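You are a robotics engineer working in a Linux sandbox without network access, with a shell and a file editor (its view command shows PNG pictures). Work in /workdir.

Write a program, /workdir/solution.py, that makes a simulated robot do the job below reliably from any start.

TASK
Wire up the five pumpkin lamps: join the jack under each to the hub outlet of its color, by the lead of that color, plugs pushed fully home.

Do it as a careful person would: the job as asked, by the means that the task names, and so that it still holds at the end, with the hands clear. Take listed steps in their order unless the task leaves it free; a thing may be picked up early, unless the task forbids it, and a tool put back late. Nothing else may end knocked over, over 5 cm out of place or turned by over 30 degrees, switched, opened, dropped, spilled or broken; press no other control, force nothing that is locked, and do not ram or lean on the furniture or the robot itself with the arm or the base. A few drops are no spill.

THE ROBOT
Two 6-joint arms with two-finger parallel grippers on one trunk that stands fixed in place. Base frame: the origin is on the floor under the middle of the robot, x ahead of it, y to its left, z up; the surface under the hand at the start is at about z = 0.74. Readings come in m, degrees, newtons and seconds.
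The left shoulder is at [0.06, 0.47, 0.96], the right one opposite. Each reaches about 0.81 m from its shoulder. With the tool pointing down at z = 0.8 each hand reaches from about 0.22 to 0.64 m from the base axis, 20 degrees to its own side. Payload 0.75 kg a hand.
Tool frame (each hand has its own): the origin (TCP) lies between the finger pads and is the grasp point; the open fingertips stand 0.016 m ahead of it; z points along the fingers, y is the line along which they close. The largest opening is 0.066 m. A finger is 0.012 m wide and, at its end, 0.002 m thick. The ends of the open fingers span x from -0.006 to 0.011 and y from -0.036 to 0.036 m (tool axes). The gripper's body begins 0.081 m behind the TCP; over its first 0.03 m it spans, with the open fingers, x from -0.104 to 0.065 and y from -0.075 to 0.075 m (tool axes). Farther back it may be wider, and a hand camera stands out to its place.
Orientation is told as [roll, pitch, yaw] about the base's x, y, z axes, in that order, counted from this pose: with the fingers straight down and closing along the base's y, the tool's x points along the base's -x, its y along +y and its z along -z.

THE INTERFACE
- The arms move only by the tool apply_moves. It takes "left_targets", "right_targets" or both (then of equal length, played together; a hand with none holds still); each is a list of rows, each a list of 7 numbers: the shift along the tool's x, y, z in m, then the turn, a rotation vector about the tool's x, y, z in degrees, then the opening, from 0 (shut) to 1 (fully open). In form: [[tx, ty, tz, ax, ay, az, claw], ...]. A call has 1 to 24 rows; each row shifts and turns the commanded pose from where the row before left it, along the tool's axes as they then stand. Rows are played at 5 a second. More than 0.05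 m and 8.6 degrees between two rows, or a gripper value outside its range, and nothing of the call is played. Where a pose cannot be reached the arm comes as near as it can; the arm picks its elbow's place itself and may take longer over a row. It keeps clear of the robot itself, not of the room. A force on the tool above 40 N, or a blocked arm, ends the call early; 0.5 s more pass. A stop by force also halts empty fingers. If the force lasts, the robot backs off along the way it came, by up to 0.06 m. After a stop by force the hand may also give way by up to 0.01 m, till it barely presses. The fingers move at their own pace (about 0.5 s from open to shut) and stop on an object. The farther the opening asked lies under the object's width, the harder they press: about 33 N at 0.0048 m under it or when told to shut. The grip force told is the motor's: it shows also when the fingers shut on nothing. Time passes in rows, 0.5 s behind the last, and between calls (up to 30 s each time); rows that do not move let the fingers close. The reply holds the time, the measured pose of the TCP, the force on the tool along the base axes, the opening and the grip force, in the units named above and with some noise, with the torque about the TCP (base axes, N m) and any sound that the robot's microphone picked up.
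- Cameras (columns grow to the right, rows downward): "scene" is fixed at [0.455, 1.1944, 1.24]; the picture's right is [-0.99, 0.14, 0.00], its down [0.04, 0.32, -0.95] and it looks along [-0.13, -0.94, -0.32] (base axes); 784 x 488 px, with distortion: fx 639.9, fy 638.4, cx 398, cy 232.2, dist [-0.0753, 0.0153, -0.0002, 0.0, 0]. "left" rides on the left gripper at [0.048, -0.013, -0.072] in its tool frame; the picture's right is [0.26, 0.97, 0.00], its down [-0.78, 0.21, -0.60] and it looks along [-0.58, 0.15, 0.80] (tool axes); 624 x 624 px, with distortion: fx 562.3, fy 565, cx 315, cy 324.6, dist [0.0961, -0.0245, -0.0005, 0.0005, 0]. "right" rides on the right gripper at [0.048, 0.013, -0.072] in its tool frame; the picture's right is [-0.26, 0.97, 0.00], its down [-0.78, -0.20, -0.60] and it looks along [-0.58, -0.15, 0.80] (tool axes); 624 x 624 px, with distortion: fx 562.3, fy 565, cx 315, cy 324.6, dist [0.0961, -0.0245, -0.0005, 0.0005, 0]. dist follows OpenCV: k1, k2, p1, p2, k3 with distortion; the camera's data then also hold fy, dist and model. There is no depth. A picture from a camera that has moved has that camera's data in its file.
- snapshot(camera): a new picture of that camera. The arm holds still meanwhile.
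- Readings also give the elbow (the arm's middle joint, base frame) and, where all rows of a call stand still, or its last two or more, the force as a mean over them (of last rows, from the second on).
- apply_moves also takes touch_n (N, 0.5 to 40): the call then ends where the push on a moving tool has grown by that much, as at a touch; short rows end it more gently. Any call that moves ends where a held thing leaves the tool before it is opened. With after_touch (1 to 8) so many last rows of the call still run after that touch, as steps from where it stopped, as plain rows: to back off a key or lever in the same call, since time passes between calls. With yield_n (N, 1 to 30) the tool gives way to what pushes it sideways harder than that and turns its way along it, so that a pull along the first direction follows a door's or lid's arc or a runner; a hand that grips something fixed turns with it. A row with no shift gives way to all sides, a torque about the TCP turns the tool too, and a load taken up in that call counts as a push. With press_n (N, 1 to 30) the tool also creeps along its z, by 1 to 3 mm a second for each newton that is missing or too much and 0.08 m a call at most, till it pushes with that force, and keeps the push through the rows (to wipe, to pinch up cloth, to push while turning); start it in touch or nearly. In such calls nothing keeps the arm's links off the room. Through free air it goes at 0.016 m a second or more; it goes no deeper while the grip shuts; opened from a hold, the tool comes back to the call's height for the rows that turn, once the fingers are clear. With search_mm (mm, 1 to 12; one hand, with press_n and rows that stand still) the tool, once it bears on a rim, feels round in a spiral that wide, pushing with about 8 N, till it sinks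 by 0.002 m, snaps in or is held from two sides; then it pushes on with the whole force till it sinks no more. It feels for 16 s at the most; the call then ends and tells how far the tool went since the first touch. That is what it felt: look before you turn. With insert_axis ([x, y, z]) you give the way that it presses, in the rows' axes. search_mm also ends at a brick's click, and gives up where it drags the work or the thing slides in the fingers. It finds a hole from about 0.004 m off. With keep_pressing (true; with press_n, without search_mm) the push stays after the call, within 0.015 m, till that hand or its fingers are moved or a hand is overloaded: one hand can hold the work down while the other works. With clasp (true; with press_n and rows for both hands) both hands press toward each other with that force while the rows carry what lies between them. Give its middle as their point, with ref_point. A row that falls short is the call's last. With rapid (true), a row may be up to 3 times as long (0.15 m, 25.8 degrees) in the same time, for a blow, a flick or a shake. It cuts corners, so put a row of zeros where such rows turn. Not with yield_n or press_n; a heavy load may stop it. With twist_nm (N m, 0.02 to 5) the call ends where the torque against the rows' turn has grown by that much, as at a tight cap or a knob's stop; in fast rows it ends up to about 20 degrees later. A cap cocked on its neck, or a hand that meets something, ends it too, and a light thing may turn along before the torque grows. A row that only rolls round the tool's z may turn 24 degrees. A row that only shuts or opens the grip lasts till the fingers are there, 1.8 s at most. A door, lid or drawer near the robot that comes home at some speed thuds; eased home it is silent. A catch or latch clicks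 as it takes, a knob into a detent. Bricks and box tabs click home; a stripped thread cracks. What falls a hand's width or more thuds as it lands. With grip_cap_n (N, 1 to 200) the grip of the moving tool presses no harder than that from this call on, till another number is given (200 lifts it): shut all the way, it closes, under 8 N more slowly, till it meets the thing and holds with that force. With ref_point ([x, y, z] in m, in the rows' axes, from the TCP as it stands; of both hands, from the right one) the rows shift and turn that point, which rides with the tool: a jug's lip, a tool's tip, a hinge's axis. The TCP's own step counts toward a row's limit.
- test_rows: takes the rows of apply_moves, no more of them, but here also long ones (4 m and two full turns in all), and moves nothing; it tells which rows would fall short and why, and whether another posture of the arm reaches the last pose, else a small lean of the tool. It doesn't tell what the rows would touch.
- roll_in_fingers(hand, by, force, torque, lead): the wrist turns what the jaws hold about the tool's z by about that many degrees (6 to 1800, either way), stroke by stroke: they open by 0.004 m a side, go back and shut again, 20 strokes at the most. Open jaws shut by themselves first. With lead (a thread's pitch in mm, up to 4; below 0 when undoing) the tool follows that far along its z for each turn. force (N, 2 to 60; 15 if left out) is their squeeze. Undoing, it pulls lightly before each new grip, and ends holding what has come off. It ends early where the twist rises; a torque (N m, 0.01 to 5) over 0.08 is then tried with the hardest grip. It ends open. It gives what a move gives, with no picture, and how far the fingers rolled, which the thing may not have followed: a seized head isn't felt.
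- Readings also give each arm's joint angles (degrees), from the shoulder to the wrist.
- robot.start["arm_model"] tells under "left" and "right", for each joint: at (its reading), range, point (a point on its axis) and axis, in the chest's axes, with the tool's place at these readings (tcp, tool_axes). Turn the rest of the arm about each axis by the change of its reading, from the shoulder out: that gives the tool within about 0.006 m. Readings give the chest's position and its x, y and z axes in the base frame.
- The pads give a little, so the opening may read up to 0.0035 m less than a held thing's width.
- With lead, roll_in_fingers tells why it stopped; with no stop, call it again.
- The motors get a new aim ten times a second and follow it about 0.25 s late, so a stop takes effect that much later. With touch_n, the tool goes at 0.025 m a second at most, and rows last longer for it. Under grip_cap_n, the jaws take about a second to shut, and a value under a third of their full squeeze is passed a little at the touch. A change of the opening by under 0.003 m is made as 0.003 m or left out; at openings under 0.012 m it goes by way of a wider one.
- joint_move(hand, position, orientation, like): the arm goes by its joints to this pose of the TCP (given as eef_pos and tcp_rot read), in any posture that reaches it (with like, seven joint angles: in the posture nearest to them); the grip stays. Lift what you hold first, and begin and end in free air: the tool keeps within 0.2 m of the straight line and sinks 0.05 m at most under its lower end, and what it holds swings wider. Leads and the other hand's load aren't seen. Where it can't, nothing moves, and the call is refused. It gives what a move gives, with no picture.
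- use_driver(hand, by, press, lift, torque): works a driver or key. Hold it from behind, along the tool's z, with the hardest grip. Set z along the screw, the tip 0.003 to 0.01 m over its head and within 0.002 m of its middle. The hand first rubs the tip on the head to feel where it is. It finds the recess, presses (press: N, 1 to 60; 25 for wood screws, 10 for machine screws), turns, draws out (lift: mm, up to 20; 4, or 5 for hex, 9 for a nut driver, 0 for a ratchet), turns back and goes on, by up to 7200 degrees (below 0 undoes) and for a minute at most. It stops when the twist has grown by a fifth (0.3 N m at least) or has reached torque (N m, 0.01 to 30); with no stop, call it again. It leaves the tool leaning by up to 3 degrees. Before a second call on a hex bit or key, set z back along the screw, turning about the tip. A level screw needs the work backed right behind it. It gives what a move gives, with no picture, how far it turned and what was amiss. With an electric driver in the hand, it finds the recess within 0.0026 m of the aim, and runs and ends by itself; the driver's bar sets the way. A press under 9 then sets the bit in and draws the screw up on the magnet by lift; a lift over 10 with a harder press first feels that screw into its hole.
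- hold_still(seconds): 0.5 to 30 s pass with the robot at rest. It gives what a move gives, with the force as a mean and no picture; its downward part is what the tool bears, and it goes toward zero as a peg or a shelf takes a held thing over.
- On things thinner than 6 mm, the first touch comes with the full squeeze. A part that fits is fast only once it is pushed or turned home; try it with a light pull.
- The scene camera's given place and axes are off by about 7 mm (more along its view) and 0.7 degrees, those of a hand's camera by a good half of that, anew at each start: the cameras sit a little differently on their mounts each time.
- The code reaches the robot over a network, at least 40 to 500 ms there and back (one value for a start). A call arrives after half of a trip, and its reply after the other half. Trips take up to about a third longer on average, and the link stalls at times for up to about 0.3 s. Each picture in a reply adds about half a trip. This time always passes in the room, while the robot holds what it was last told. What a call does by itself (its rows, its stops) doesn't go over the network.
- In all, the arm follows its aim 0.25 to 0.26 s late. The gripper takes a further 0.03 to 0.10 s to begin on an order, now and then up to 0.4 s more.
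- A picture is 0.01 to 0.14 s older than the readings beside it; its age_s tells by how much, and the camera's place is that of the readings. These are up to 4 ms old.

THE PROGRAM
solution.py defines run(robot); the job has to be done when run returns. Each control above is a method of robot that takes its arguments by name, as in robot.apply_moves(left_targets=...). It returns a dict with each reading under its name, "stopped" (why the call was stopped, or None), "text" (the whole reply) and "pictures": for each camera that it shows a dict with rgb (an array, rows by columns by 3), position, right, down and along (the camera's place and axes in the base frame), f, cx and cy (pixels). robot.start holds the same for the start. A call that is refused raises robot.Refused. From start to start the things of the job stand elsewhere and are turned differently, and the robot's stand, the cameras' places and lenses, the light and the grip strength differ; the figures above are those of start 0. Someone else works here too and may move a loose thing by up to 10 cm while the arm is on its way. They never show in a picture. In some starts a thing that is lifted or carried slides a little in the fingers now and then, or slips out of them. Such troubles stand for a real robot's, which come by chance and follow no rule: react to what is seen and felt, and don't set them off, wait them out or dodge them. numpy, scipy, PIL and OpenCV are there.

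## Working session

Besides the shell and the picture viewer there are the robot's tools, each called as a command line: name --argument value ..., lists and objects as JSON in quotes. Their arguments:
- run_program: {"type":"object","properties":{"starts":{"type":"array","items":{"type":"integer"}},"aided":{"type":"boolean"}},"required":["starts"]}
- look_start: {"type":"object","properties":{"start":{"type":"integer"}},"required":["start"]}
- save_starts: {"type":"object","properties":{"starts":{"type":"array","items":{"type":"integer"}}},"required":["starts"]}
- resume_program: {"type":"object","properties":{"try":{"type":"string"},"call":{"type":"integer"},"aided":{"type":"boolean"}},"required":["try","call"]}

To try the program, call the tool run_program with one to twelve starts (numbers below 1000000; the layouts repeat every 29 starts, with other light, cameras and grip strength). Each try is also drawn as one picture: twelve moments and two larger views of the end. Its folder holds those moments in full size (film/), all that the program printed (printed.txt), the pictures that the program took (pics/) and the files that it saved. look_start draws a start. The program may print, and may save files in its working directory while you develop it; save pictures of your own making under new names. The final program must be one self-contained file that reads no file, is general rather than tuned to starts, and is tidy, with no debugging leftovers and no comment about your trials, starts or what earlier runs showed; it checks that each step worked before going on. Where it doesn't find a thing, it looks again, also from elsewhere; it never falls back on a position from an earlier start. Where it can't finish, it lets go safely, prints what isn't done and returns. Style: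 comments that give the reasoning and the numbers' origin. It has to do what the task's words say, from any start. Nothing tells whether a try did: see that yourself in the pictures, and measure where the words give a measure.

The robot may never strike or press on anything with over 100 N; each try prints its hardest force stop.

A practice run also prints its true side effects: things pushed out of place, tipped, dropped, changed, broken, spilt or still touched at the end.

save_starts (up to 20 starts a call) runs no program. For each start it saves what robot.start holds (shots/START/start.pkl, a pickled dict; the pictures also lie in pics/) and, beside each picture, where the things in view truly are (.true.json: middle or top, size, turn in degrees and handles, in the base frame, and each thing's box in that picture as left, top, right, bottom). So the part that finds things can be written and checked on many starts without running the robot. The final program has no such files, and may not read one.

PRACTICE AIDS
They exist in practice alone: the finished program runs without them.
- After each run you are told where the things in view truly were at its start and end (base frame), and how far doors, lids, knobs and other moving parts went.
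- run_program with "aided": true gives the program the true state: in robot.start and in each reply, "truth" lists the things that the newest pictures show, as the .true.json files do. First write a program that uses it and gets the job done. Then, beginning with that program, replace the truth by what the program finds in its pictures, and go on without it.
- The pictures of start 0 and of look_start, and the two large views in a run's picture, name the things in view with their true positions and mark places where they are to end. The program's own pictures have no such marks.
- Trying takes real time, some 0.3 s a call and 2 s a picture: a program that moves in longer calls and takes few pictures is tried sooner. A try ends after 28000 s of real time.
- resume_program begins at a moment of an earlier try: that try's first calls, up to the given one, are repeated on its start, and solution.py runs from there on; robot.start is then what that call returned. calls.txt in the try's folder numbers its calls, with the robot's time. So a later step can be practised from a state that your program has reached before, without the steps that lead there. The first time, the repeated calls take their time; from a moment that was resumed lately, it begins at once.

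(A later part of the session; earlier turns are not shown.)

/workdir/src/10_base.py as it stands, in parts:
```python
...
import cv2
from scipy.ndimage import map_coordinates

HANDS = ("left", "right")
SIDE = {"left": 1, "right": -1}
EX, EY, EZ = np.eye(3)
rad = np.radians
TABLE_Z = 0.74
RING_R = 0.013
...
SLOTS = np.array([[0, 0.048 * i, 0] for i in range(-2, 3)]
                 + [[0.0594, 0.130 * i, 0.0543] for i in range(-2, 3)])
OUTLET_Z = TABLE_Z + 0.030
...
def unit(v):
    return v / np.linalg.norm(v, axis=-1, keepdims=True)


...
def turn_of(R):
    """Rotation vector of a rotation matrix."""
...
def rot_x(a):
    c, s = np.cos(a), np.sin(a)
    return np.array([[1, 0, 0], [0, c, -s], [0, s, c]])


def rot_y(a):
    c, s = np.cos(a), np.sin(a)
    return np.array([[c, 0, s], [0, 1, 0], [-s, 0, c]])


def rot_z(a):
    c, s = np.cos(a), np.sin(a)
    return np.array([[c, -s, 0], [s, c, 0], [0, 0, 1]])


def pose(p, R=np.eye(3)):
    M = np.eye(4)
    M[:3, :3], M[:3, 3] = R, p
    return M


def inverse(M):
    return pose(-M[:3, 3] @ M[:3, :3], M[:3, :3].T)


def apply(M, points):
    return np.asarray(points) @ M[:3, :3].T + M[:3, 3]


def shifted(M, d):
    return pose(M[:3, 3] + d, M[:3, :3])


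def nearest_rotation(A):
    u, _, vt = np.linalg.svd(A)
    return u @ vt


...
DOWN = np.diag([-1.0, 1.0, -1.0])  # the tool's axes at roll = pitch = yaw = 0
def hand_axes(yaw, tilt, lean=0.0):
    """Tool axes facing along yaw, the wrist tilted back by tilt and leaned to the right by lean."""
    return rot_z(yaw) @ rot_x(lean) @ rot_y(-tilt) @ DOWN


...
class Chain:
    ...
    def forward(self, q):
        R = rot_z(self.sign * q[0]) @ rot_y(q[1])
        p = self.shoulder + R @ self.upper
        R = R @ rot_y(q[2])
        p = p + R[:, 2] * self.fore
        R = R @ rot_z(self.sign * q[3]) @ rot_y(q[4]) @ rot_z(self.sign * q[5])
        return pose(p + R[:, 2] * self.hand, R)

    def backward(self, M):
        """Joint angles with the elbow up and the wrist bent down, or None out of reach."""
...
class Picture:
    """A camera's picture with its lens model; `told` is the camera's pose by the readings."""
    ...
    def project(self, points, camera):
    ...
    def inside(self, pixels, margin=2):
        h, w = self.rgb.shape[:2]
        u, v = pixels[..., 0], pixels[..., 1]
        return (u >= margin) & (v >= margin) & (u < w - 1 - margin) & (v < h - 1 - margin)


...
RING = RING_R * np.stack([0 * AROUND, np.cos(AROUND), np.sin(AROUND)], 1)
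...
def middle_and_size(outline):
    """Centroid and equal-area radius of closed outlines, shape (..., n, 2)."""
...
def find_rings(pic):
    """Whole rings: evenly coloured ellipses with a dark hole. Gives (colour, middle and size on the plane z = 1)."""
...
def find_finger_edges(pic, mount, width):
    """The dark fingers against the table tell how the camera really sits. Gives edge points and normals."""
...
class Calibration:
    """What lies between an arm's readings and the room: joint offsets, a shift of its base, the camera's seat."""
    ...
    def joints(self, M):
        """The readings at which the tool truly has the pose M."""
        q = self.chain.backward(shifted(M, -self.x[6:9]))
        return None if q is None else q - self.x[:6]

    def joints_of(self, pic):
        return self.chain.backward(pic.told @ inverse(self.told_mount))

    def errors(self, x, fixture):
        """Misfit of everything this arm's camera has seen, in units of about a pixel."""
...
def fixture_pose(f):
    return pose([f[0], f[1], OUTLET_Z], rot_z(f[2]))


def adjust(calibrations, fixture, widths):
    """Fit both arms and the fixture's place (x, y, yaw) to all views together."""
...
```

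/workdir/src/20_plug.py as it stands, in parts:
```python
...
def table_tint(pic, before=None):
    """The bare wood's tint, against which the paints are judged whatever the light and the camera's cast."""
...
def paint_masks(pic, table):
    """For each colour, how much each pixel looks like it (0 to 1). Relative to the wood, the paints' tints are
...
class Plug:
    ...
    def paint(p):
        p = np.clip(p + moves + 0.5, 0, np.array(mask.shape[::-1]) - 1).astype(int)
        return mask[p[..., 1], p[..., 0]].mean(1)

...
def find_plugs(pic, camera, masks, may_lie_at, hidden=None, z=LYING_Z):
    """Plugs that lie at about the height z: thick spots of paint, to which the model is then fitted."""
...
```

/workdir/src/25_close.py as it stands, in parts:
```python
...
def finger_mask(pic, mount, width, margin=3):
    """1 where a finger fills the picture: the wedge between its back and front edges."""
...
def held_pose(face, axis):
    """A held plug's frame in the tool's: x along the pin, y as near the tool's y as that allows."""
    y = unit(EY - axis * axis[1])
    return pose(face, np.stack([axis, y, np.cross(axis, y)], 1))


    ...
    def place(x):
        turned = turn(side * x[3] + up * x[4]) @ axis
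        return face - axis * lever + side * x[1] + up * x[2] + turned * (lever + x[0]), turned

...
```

View /workdir/viz/g.png

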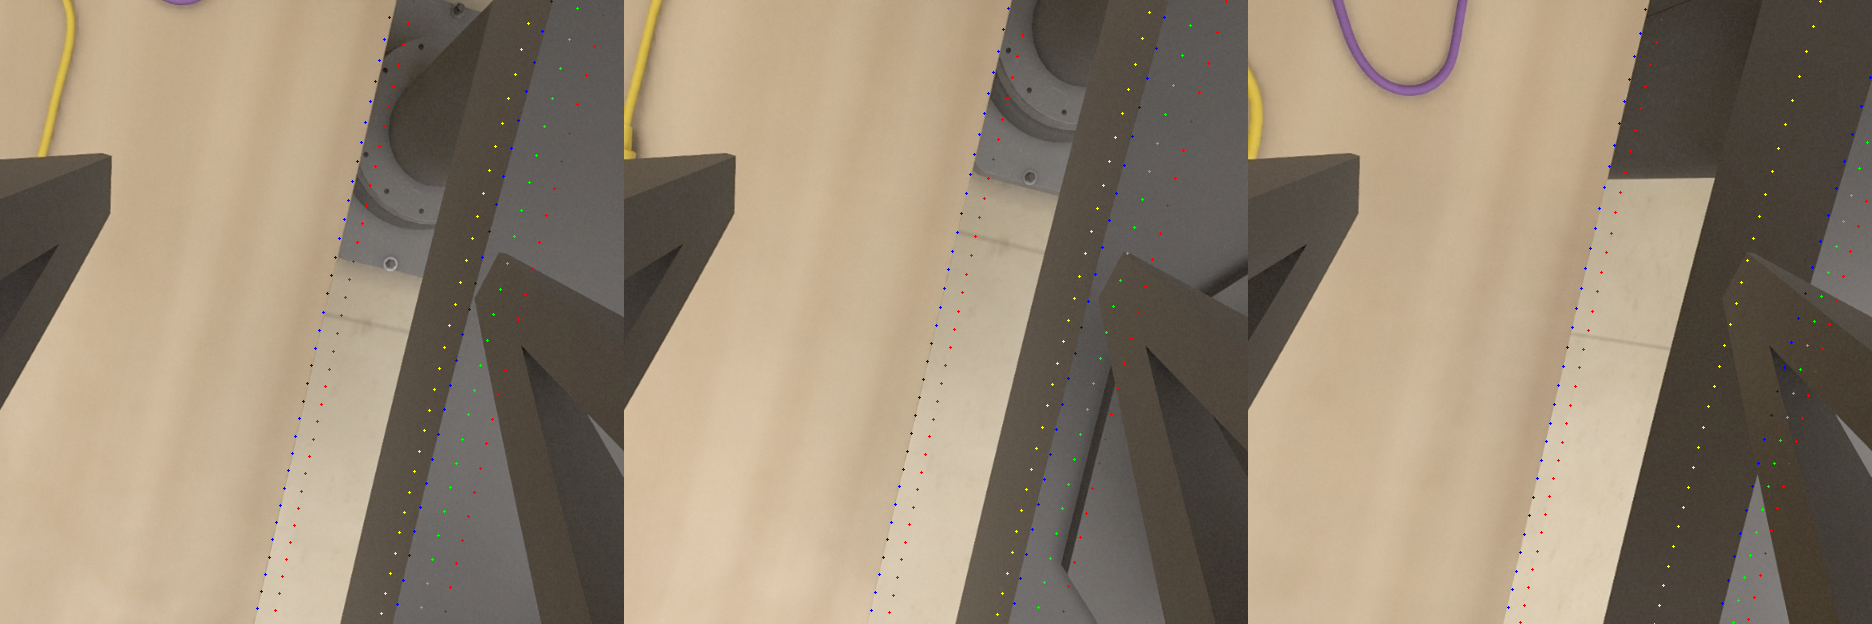

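```bash
cd /workdir; mkdir -p old; cp -r src old/src_v0; 
python3 - <<'EOF'
import re
p='src/25_close.py';s=open(p).read()
s=s.replace('''    """A held plug's frame in the tool's: x along the pin, y as near the tool's y as that allows."""
    y = unit(EY - axis * axis[1])
''','''    """A held plug's frame in the tool's: x along the pin, y across the jaws, z toward the wrist."""
    y = unit(EY - axis * axis[1]) * -np.sign(axis[0])
''')
open(p,'w').write(s)
EOF
cat > src/30_arm.py <<'EOF'


# ---------------------------------------------------------------- moving an arm

FULL_OPENING = 0.066
# Half the width of each joint's dead band: how far its command must lead before friction lets it move.
DEAD_BAND = rad([0.33, 0.72, 0.5, 0.22, 0.22, 0.3])
# The joints' ranges less a margin; also the elbow stays 30 degrees from straight and the wrist 15 from its
# singular line, where small steps of the tool need large ones of the joints.
Q_MIN, Q_MAX = rad([-120, -95, 41, -160, 15, -168]), rad([120, 67, 160, 160, 121, 168])


class Setback(Exception):
    """A step didn't work; the hand is made free and the work is planned anew."""


class Arm:
    """Moves one arm to true poses. `aim` follows the robot's commanded pose, `lead` where in its dead band each
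    joint's command stands."""

    def __init__(self, robot, hand):
        self.robot, self.hand, self.side = robot, hand, SIDE[hand]
        self.cal = Calibration(robot.start, hand)
        self.chain = self.cal.chain
        self.opening = FULL_OPENING
        self.table = None
        self.read(robot.start)
        self.aim, self.lead = self.q.copy(), np.zeros(6)

    def read(self, reply):
        roll, pitch, yaw = rad(reply[self.hand + "_tcp_rot"])
        told = pose(reply[self.hand + "_eef_pos"], rot_z(yaw) @ rot_y(pitch) @ rot_x(roll) @ DOWN)
        self.q = self.chain.backward(told)
        if self.q is None:
            self.q = rad(reply[self.hand + "_joint angles"])[[0, 1, 3, 4, 5, 6]]
        self.width = reply[self.hand + "_width"]
        self.force = np.array(reply[self.hand + "_contact_force"])
        self.text = reply.get("text", "")

    @property
    def tool(self):
        return self.cal.tool(self.q)

    def reach(self, M, slack=0.0):
        """Joint angles for the true pose M, or None if they come too near a limit."""
        q = self.cal.joints(M)
        return q if q is not None and (q > Q_MIN - slack).all() and (q < Q_MAX + slack).all() else None

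    def jacobian(self, point):
        """Shift of a point of the tool, and the tool's turn, for each joint."""
        now, nudged = self.tool, [self.cal.tool(self.q + d) for d in np.eye(6) * 1e-6]
        return np.array([np.r_[apply(M, point) - apply(now, point), turn_of(M[:3, :3] @ now[:3, :3].T)]
                         for M in nudged]).T / 1e-6

    def play(self, aims):
        """Send the joint aims as rows."""
        aims, rows = [self.aim, *aims], []
        while len(rows) < len(aims) - 1:
            a, b = aims[len(rows):len(rows) + 2]
            step = inverse(self.chain.forward(a)) @ self.chain.forward(b)
            row = np.r_[step[:3, 3], np.degrees(turn_of(step[:3, :3])), self.opening / FULL_OPENING]
            if np.linalg.norm(row[:3]) > 0.049 or np.linalg.norm(row[3:6]) > 8.5:  # the limits of a row
                aims.insert(len(rows) + 1, (a + b) / 2)
            else:
                rows.append(row.tolist())
        for i in range(0, len(rows), 24):
            before = self.q
            reply = self.robot.apply_moves(**{self.hand + "_targets": rows[i:i + 24]})
            self.read(reply)
            odd(self)  #dbg
            if reply["stopped"]:
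                self.aim, self.lead = self.q.copy(), np.zeros(6)
                raise Setback(f"the {self.hand} arm was stopped: {reply['stopped']}")
            aim = aims[min(i + 24, len(rows))]
            self.lead = np.clip(self.lead + (aim - self.aim) - (self.q - before), -DEAD_BAND, DEAD_BAND)
            self.aim = aim

    def between(self, qa, qb, step):
        """Joint angles that take the TCP straight from qa to qb. The hand turns as in a joint move, which is
        always the way round that the wrist allows."""
        marks = [self.chain.forward(qa + (qb - qa) * t) for t in np.linspace(0, 1, 5)]
        a, b = marks[0][:3, 3], marks[-1][:3, 3]
        swing = sum(np.linalg.norm(turn_of(M[:3, :3].T @ N[:3, :3])) for M, N in zip(marks, marks[1:]))
        n = int(np.ceil(max(np.linalg.norm(b - a) / step, swing / rad(7), 1)))
        path = []
        for t in np.arange(1, n + 1) / n:
            q = qa + (qb - qa) * t
            straight = self.chain.backward(pose(a + (b - a) * t, self.chain.forward(q)[:3, :3]))
            path.append(q if straight is None else straight)
        return path

    def go(self, *targets, step=0.035):
        """Through true poses. The command leads each joint by its dead band, the way it last has to go."""
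        goals = [self.reach(M, rad(6)) for M in targets]
        if any(goal is None for goal in goals):
            raise Setback(f"out of the {self.hand} arm's reach")
        # A free arm is never farther from its command than friction and sag allow.
        self.aim = self.q + np.clip(self.aim - self.q, -rad(3), rad(3))
        offset = self.aim - self.q - self.lead
        aims, last, lead = [self.aim], self.q, self.lead
        for goal in goals:
            way = goal - last
            share = np.clip(np.abs(way) / rad(0.12), 0, 1)
            lead = lead + share * (np.sign(way) * DEAD_BAND - lead)
            aims += self.between(aims[-1], goal + offset + lead, step)
            last = goal
        self.play(aims[1:])

    def grip(self, opening):
        self.opening = opening
        self.play([self.aim] * 2)

    def look(self):
        """A picture, and the camera's true pose. The pause first lets the arm come to rest."""
        self.play([self.aim])
        pic = Picture(self.robot.snapshot(camera=self.hand)["pictures"][self.hand])
        pic.q = self.cal.joints_of(pic)
        if pic.q is None:
            pic.q = self.q
        self.table = table_tint(pic, self.table)
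        return pic, self.cal.camera(pic.q)
EOF
cat > src/35_room.py <<'EOF'


# ---------------------------------------------------------------- room for the hand

def box(x, y, z):
    return np.array([x, y, z], float).T


def box_edges(bounds, step=0.008):
    """Points along the twelve edges of a box."""
    axes = [np.linspace(a, b, int((b - a) / step) + 2) for a, b in bounds.T]
    grid = np.stack(np.meshgrid(*axes), -1).reshape(-1, 3)
    return grid[((grid == bounds[0]) | (grid == bounds[1])).sum(1) >= 2]


def box_distance(points, boxes):
    """The least distance of any point from any box; below 0 inside."""
    out = np.maximum(boxes[:, :1] - points, points - boxes[:, 1:])
    return (np.linalg.norm(np.maximum(out, 0), axis=2) + np.minimum(out.max(2), 0)).min()


# The hand in its tool frame, from the specification and from its silhouettes in the other hand's camera:
# rail, bracket, camera, wrist; and a finger's z, least x, greatest x and outer y beyond half the opening.
HAND_BODY = np.vstack([box_edges(box((-0.036, 0.036), (-0.075, 0.075), (-0.100, -0.081))),
                       box_edges(box((-0.114, -0.036), (-0.026, 0.026), (-0.135, -0.100))),
                       box_edges(box((0.036, 0.065), (-0.026, 0.026), (-0.092, -0.070))),
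                       box_edges(box((-0.030, 0.030), (-0.030, 0.030), (-0.230, -0.135)), 0.02)])
FINGER = 1e-3 * np.array([[-81, -28, 28, 28], [-55, -27, 27, 26], [-10, -13, 14, 13.3], [16, -1.5, 8.3, 2]])
TIP_CORNERS = np.array([[-0.0015, 0, 0.016], [0.0083, 0, 0.016]])

# The robot's own bench and the arms' feet, in the base frame.
BENCH = np.array([box((-0.3, 0.18), (-0.63, 0.63), (0.78, 0.838)),
                  box((-0.1, 0.135), (0.395, 0.545), (0.83, 0.99)), box((-0.1, 0.135), (-0.545, -0.395), (0.83, 0.99))])
# In the fixture's frame: the hub, its switch, the riser, the row of pumpkins (flanks, crowns) and their stems.
FIXTURE = np.array([box((0, 0.06), (-0.122, 0.122), (-0.03, 0.03)), box((0.02, 0.046), (-0.115, -0.07), (0.03, 0.04)),
                    box((0.0594, 0.2), (-0.34, 0.34), (-0.03, 0.077)), box((0.066, 0.19), (-0.32, 0.32), (0.077, 0.145)),
                    box((0.085, 0.17), (-0.31, 0.31), (0.145, 0.175)), box((0.11, 0.14), (-0.28, 0.28), (0.175, 0.2))])
TABLE_DEPTH = 0.27  # from the hub's face to the table's near edge


def finger_points(opening):
    z = np.linspace(FINGER[0, 0], FINGER[-1, 0], 13)
    low, high, outer = (np.interp(z, FINGER[:, 0], FINGER[:, k]) for k in (1, 2, 3))
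    return np.vstack([np.c_[low + (high - low) * share, side * (opening / 2 + outer), z]
                      for share in (0, 0.5, 1) for side in (-1, 1)])


def seated_box(slot):
    """A plug that sits in a slot, in the fixture's frame."""
    return SLOTS[slot] + box((-TAIL_L, 0), (-BARREL_R, BARREL_R), (-BARREL_R, BARREL_R))


def strain(q):
    """How awkward a posture is: a nearly straight elbow or wrist makes the arm soft and its steps coarse."""
    return max(rad(65) - q[2], 0) ** 2 * 12 + max(rad(32) - q[4], 0) ** 2 * 12 + max(abs(q[5]) - rad(140), 0) ** 2 * 4
EOF
cat > src/40_survey.py <<'EOF'


# ---------------------------------------------------------------- finding the fixture

def match_rings(camera, rings):
    """Which slots a picture's rings are, with nothing known but the table's height. A ring's size gives its
    distance; the two rows' unlike pitches make the match unique once both show. Gives (slots, fixture's origin)."""
    if len(rings) < 4:
        return None
    seen = np.array([m for _, m in rings])
    rays = np.c_[seen[:, :2], np.ones(len(seen))] @ camera[:3, :3].T
    points = camera[:3, 3] + rays * (RING_R * np.sqrt(np.abs(rays[:, 0])) / seen[:, 2])[:, None]
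    anchor = points[np.linalg.norm(points - points.mean(0), axis=1).argmin()]
    matches = []
    for slot in SLOTS:
        slots = np.linalg.norm((points - anchor + slot)[:, None] - SLOTS, axis=2).argmin(1)
        a, b = SLOTS[slots] - SLOTS[slots].mean(0), points - points.mean(0)
        if len(set(slots)) < len(slots) or slots.min() > 4 or slots.max() < 5:
            continue
        R = nearest_rotation(b.T @ a + 1e-4 * np.eye(3))
        matches.append((np.sqrt(((b - a @ R.T) ** 2).sum(1).mean()), list(slots), anchor - slot))
    matches.sort(key=lambda m: m[0])
    if matches and matches[0][0] < 0.008 and abs(matches[0][2][2] - OUTLET_Z) < 0.06:
        return matches[0][1:]
    return None


class Station:
    """The two arms, and the hub and riser as they have measured them."""

    def __init__(self, robot):
        self.arms = [Arm(robot, hand) for hand in HANDS]
        self.place = None
        self.votes = np.zeros((len(SLOTS), len(COLOURS)))
        self.filled = set()
        self.active = None

    @property
    def fixture(self):
        return fixture_pose(self.place)

    def slot_pose(self, slot):
        return self.fixture @ pose(SLOTS[slot])

    def clearance(self, M, opening, held=None, fingers=True):
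        """How near the hand at the pose M (with a plug held at `held`) comes to anything that stands fast."""
        body = apply(M, HAND_BODY)
        parts = [body] + [apply(M, finger_points(opening))] * fingers
        if held is not None:
            parts.append(apply(M @ held, np.outer(np.linspace(-TAIL_L, PIN_L, 5), EX)))
        points = np.vstack(parts)
        nearest = min(body[:, 2].min() - TABLE_Z - 0.01, box_distance(points, BENCH))
        if self.place is not None:
            boxes = np.array([*FIXTURE, *map(seated_box, self.filled)])
            nearest = min(nearest, box_distance(apply(inverse(self.fixture), points), boxes))
        return nearest

    def route(self, arm, target, held=None):
        """Poses on a clear way to the target: straight if it can be, else higher and nearer the free middle.
        A free move ends up to a centimetre off its command, hence the 15 mm that are asked for."""
        opening, lane = max(arm.opening, arm.width), 0.33 if self.place is None else self.place[0] - 0.13
        enough = min(0.015, *(self.clearance(M, opening, held) - 0.002 for M in (arm.tool, target)))
        best = (min(enough, 0.003) - 0.004, None)
        for height, inward in ((0, 0), (0.84, 0), (0.84, 0.5), (0.88, 0), (0.88, 1), (0.94, 0.5), (1.02, 1)):
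            detour = [shifted(M, [(lane - M[0, 3]) * inward, 0, max(height - M[2, 3], 0)]) for M in (arm.tool, target)]
            poses = [M for M in detour if height and arm.reach(M) is not None] + [target]
            path = [arm.q]
            for M in poses:
                path += arm.between(path[-1], arm.cal.joints(M), 0.015)
            if np.abs(np.diff(path, axis=0)).max() > rad(30):  # the wrist would flip
                continue
            nearest = min(self.clearance(arm.cal.tool(q), opening, held) for q in path[1:])
            if nearest >= enough:
                return poses
            if nearest > best[0]:
                best = (nearest, poses)
        if best[1] is None:
            raise Setback(f"no clear way for the {arm.hand} arm")
        return best[1]

    def travel(self, arm, target, held=None):
        """One arm works at a time; the other waits on its own side."""
        if self.active not in (None, arm):
            self.park(self.active)
        if arm.reach(target, rad(6)) is None:
            raise Setback(f"out of the {arm.hand} arm's reach")
        self.active = arm
        arm.go(*self.route(arm, target, held), step=0.035 if held is None else 0.02)

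    def park(self, arm):
        self.travel(arm, pose([0.30, 0.36 * arm.side, 0.98], hand_axes(0, 0)))
        self.active = None

    def note_rings(self, arm, pic):
        """Add a picture's rings to the calibration."""
        rings, camera = find_rings(pic), arm.cal.camera(pic.q)
        if len(arm.cal.ring_views) < 3:
            match = match_rings(camera, rings)
            if match is None:
                return
            slots = match[0]
            if self.place is None:
                self.place = np.r_[match[1][:2], 0]
        else:
            c = apply(inverse(camera) @ self.fixture, SLOTS[:, None] + RING)
            expected = middle_and_size(c[..., :2] / c[..., 2:])
            miss = [np.linalg.norm((expected - m) * [1, 1, 6], axis=1) / m[2] for _, m in rings]
            rings, slots = [r for r, m in zip(rings, miss) if m.min() < 1], [m.argmin() for m in miss if m.min() < 1]
        if rings:
            for slot, (colour, _) in zip(slots, rings):
                self.votes[slot, COLOURS.index(colour)] += 1
            arm.cal.ring_views.append((pic.q, slots, np.array([m for _, m in rings])))
            widths = [100, 30, 10, 3] if len(arm.cal.ring_views) < 5 else [10, 2]
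            self.place = adjust([a.cal for a in self.arms], self.place, widths)

    def viewpoint(self, arm, point, distance, yaw, tilt, lean=0):
        """The tool's pose at which its camera looks at the point. Angles in degrees, mirrored for the right arm."""
        R = hand_axes(*rad([yaw * arm.side, tilt, lean * arm.side]))
        mount = arm.cal.mount()
        return pose(point - R @ (mount[:3, 3] + mount[:3, 2] * distance), R)

    def look_from(self, arm, point, distance, yaw, tilt, lean=0):
        """A picture from there, or from the nearest such view that the arm can take; None if there is none."""
        for turned, nearer in ((0, 1), (-8, 1), (8, 1), (-16, 0.9), (16, 0.9), (-28, 0.8)):
            M = self.viewpoint(arm, point, distance * nearer, yaw + turned, tilt, lean)
            if arm.reach(M) is not None and self.clearance(M, FULL_OPENING) > 0.02:
                arm.opening = FULL_OPENING
                self.travel(arm, M)
                return arm.look()
        return None

    def calibrate(self, arm):
        """The fingers tell how the camera sits; the rings, seen from many sides, tell the arm's errors."""
        for opening, y in ((0.05, 0.25), (0.025, 0.25), (0.04, 0.15), (0.03, 0.35), (0.045, 0.42), (0.025, 0.1)):
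            if len(arm.cal.finger_views) < 2:
                arm.opening = opening
                self.travel(arm, pose([0.28, y * arm.side, 0.87], hand_axes(0, rad(-10))))
                arm.grip(opening)
                pic = arm.look()[0]
                edges = find_finger_edges(pic, arm.cal.mount(), arm.width)
                if edges is not None:
                    arm.cal.finger_views.append((pic, arm.width, *edges))
        # (place along the fixture, distance, yaw, tilt, lean): three wide views, then nearer ones at odd angles.
        wide = [(0, 0.36, -20, 15, 0), (0.04, 0.33, 0, 20, -12), (-0.05, 0.38, -40, 20, 0), (0.15, 0.38, -10, 15, 0),
                (-0.15, 0.4, -45, 20, 0), (0.25, 0.36, 0, 15, 0), (0, 0.3, -30, 25, 0)]
        near = [(0.1, 0.3, -45, 10, 10), (0.02, 0.24, -60, 30, 0), (0.15, 0.27, 30, 25, 0), (0.1, 0.28, 55, 5, -15),
                (0.03, 0.24, -5, 38, -20), (0.16, 0.24, 10, 0, 12), (0.08, 0.22, -20, 35, 15), (0.2, 0.2, 0, 30, 0)]
        for views, wanted in ((wide, 3), (near, 11)):
            for y, *view in views:
                if len(arm.cal.ring_views) < wanted:
                    # Until the fixture is found, the middle of the arms' common reach is searched.
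                    middle = np.r_[[0.48, 0] if self.place is None else self.place[:2], OUTLET_Z]
                    seen = self.look_from(arm, middle + [0.025, y * arm.side, 0.02], *view)
                    if seen is not None:
                        self.note_rings(arm, seen[0])
            if len(arm.cal.ring_views) < 3:
                raise Setback("the hub and the jacks were not found")
        say("calibrated", arm.hand, len(arm.cal.finger_views), [len(v[1]) for v in arm.cal.ring_views], self.place, np.degrees(arm.cal.x[:6]), arm.cal.x[6:12] * 1e3, "rms", np.sqrt((arm.cal.errors(arm.cal.x, self.fixture) ** 2).mean()))  #dbg

    def read_colours(self):
        """Each row has each colour once: take the order that most sightings agree with."""
        self.colours = [COLOURS[k] for row in (self.votes[:5], self.votes[5:])
                        for k in linear_sum_assignment(-row / (row.sum(1, keepdims=True) + 1))[1]]
        if ((self.votes.sum(1) == 0).reshape(2, 5).sum(1) > 1).any():
            raise Setback("the colours of the outlets and jacks were not all seen")
EOF
cat > src/45_table.py <<'EOF'


# ---------------------------------------------------------------- what lies on the table

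CELL = 0.002
MAP_X, MAP_Y = np.arange(0.1, 0.7, CELL), np.arange(-0.66, 0.66, CELL)
# Views from straight above, by each arm on its side; from 0.38 m each covers 0.4 m of the table's length.
VIEWS = [(k, y) for k in range(2) for y in (0.09, 0.29, 0.49)]


def blocked_mask(pic, camera, boxes):
    """1 where any of the boxes (given in the frame that `camera` is in) shows."""
    mask = np.zeros(pic.rgb.shape[:2], np.uint8)
    for bounds in boxes:
        c = apply(inverse(camera), box_edges(bounds, 0.01))
        c = c[(c[:, 2] > 0.01) & (np.abs(c[:, :2]).max(1) < 3 * c[:, 2])]
        if len(c) > 2:
            cv2.fillPoly(mask, [cv2.convexHull(np.int32(pic.project(c, np.eye(4))))], 1)
    return mask


class Table:
    """The loose plugs and a map of the cords, as last seen. `fresh` holds the views taken since a lead was moved."""

    def __init__(self, station):
        self.station = station
        self.plugs = []
        self.paint = {colour: np.zeros((len(MAP_X), len(MAP_Y)), bool) for colour in COLOURS}
        self.fresh = set()

    def on_table(self, points, margin=0.0):
        x, y = np.moveaxis(apply(inverse(self.station.fixture), points), -1, 0)[:2]
        back = np.where(np.abs(y) < 0.122, 0, np.where(np.abs(y) < 0.34, 0.0594, 0.2))
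        return (x > margin - TABLE_DEPTH) & (x < back - margin) & (np.abs(np.asarray(points)[..., 1]) < 0.64 - margin)

    def note(self, arm, pic, camera, colours=COLOURS):
        """Take in a picture: what it shows of the table replaces what was known there. Gives the plugs in it."""
        station = self.station
        boxes = [*FIXTURE, *(seated_box(slot) + [[-0.002], [0.002]] for slot in station.filled)]
        hidden = (blocked_mask(pic, inverse(station.fixture) @ camera, boxes) | blocked_mask(pic, camera, BENCH)
                  | finger_mask(pic, arm.cal.mount(), arm.width))
        masks = {colour: mask * (1 - hidden) for colour, mask in paint_masks(pic, arm.table).items()}

        def in_view(points):
            pixels, depth = pic.project(points, camera), (points - camera[:3, 3]) @ camera[:3, 2]
            u, v = np.moveaxis(np.clip(pixels + 0.5, 0, np.array(hidden.shape[::-1]) - 1).astype(int), -1, 0)
            return pic.inside(pixels, 6) & (hidden[v, u] == 0) & (depth > 0.03) & (depth < 0.5), u, v

        cells = np.stack(np.meshgrid(MAP_X, MAP_Y, [TABLE_Z + 2 * CORD_R], indexing="ij"), -1)[:, :, 0]
        shown, u, v = in_view(cells)
        shown &= self.on_table(cells, 0.004)
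        for colour in COLOURS:
            self.paint[colour][shown] = masks[colour][v[shown], u[shown]] > 0.5
        found = find_plugs(pic, camera, {colour: masks[colour] for colour in colours},
                           lambda spot: self.on_table(spot) and np.linalg.norm(spot - camera[:3, 3]) < 0.55, hidden)
        kept = [p for p in self.plugs if p.colour not in colours or not (
            in_view(p.face + np.outer([0.005, -TAIL_L / 2, -TAIL_L - 0.005], p.axis))[0].all()
            or any(np.linalg.norm(p.middle - new.middle) < 0.015 for new in found))]
        self.plugs = kept + found
        return found

    def look(self, view):
        station, arm = self.station, self.station.arms[view[0]]
        point = np.array([station.place[0] - 0.11, view[1] * arm.side, TABLE_Z])
        self.fresh.add(view)
        seen = station.look_from(arm, point, 0.38, 90, -30)
        if seen is not None:
            found = self.note(arm, *seen)
            say("view", view, found)  #dbg

    def view_of(self, point):
        return min(VIEWS, key=lambda view: abs(view[1] * self.station.arms[view[0]].side - point[1]))

    def painted(self, colours, points):
        """Whether any of these colours lies at each of the points."""
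        i = np.clip((points[..., 0] - MAP_X[0]) / CELL + 0.5, 0, len(MAP_X) - 1).astype(int)
        j = np.clip((points[..., 1] - MAP_Y[0]) / CELL + 0.5, 0, len(MAP_Y) - 1).astype(int)
        return np.any([self.paint[colour][i, j] for colour in colours], 0)

    def clutter(self, plug, reach, own=False):
        """Length of cord (m) that lies on the plug or within `reach` beside it; its own cord counts if asked for."""
        along, beside = np.meshgrid(np.arange(-BARREL_L, PIN_L, CELL), np.arange(-reach, reach + 1e-4, CELL))
        points = plug.face + along[..., None] * plug.axis + beside[..., None] * np.cross(EZ, plug.axis)
        cells = self.painted([c for c in COLOURS if c != plug.colour], points)
        if own:
            cells |= self.painted([plug.colour], points) & (np.abs(beside) > BARREL_R + 0.005)
        return cells.sum() * CELL ** 2 / (2 * CORD_R)
EOF
sed -i 's/^from scipy.ndimage import map_coordinates/from scipy.ndimage import map_coordinates\nfrom scipy.optimize import linear_sum_assignment/' src/10_base.py
```

```text
(no output)
```

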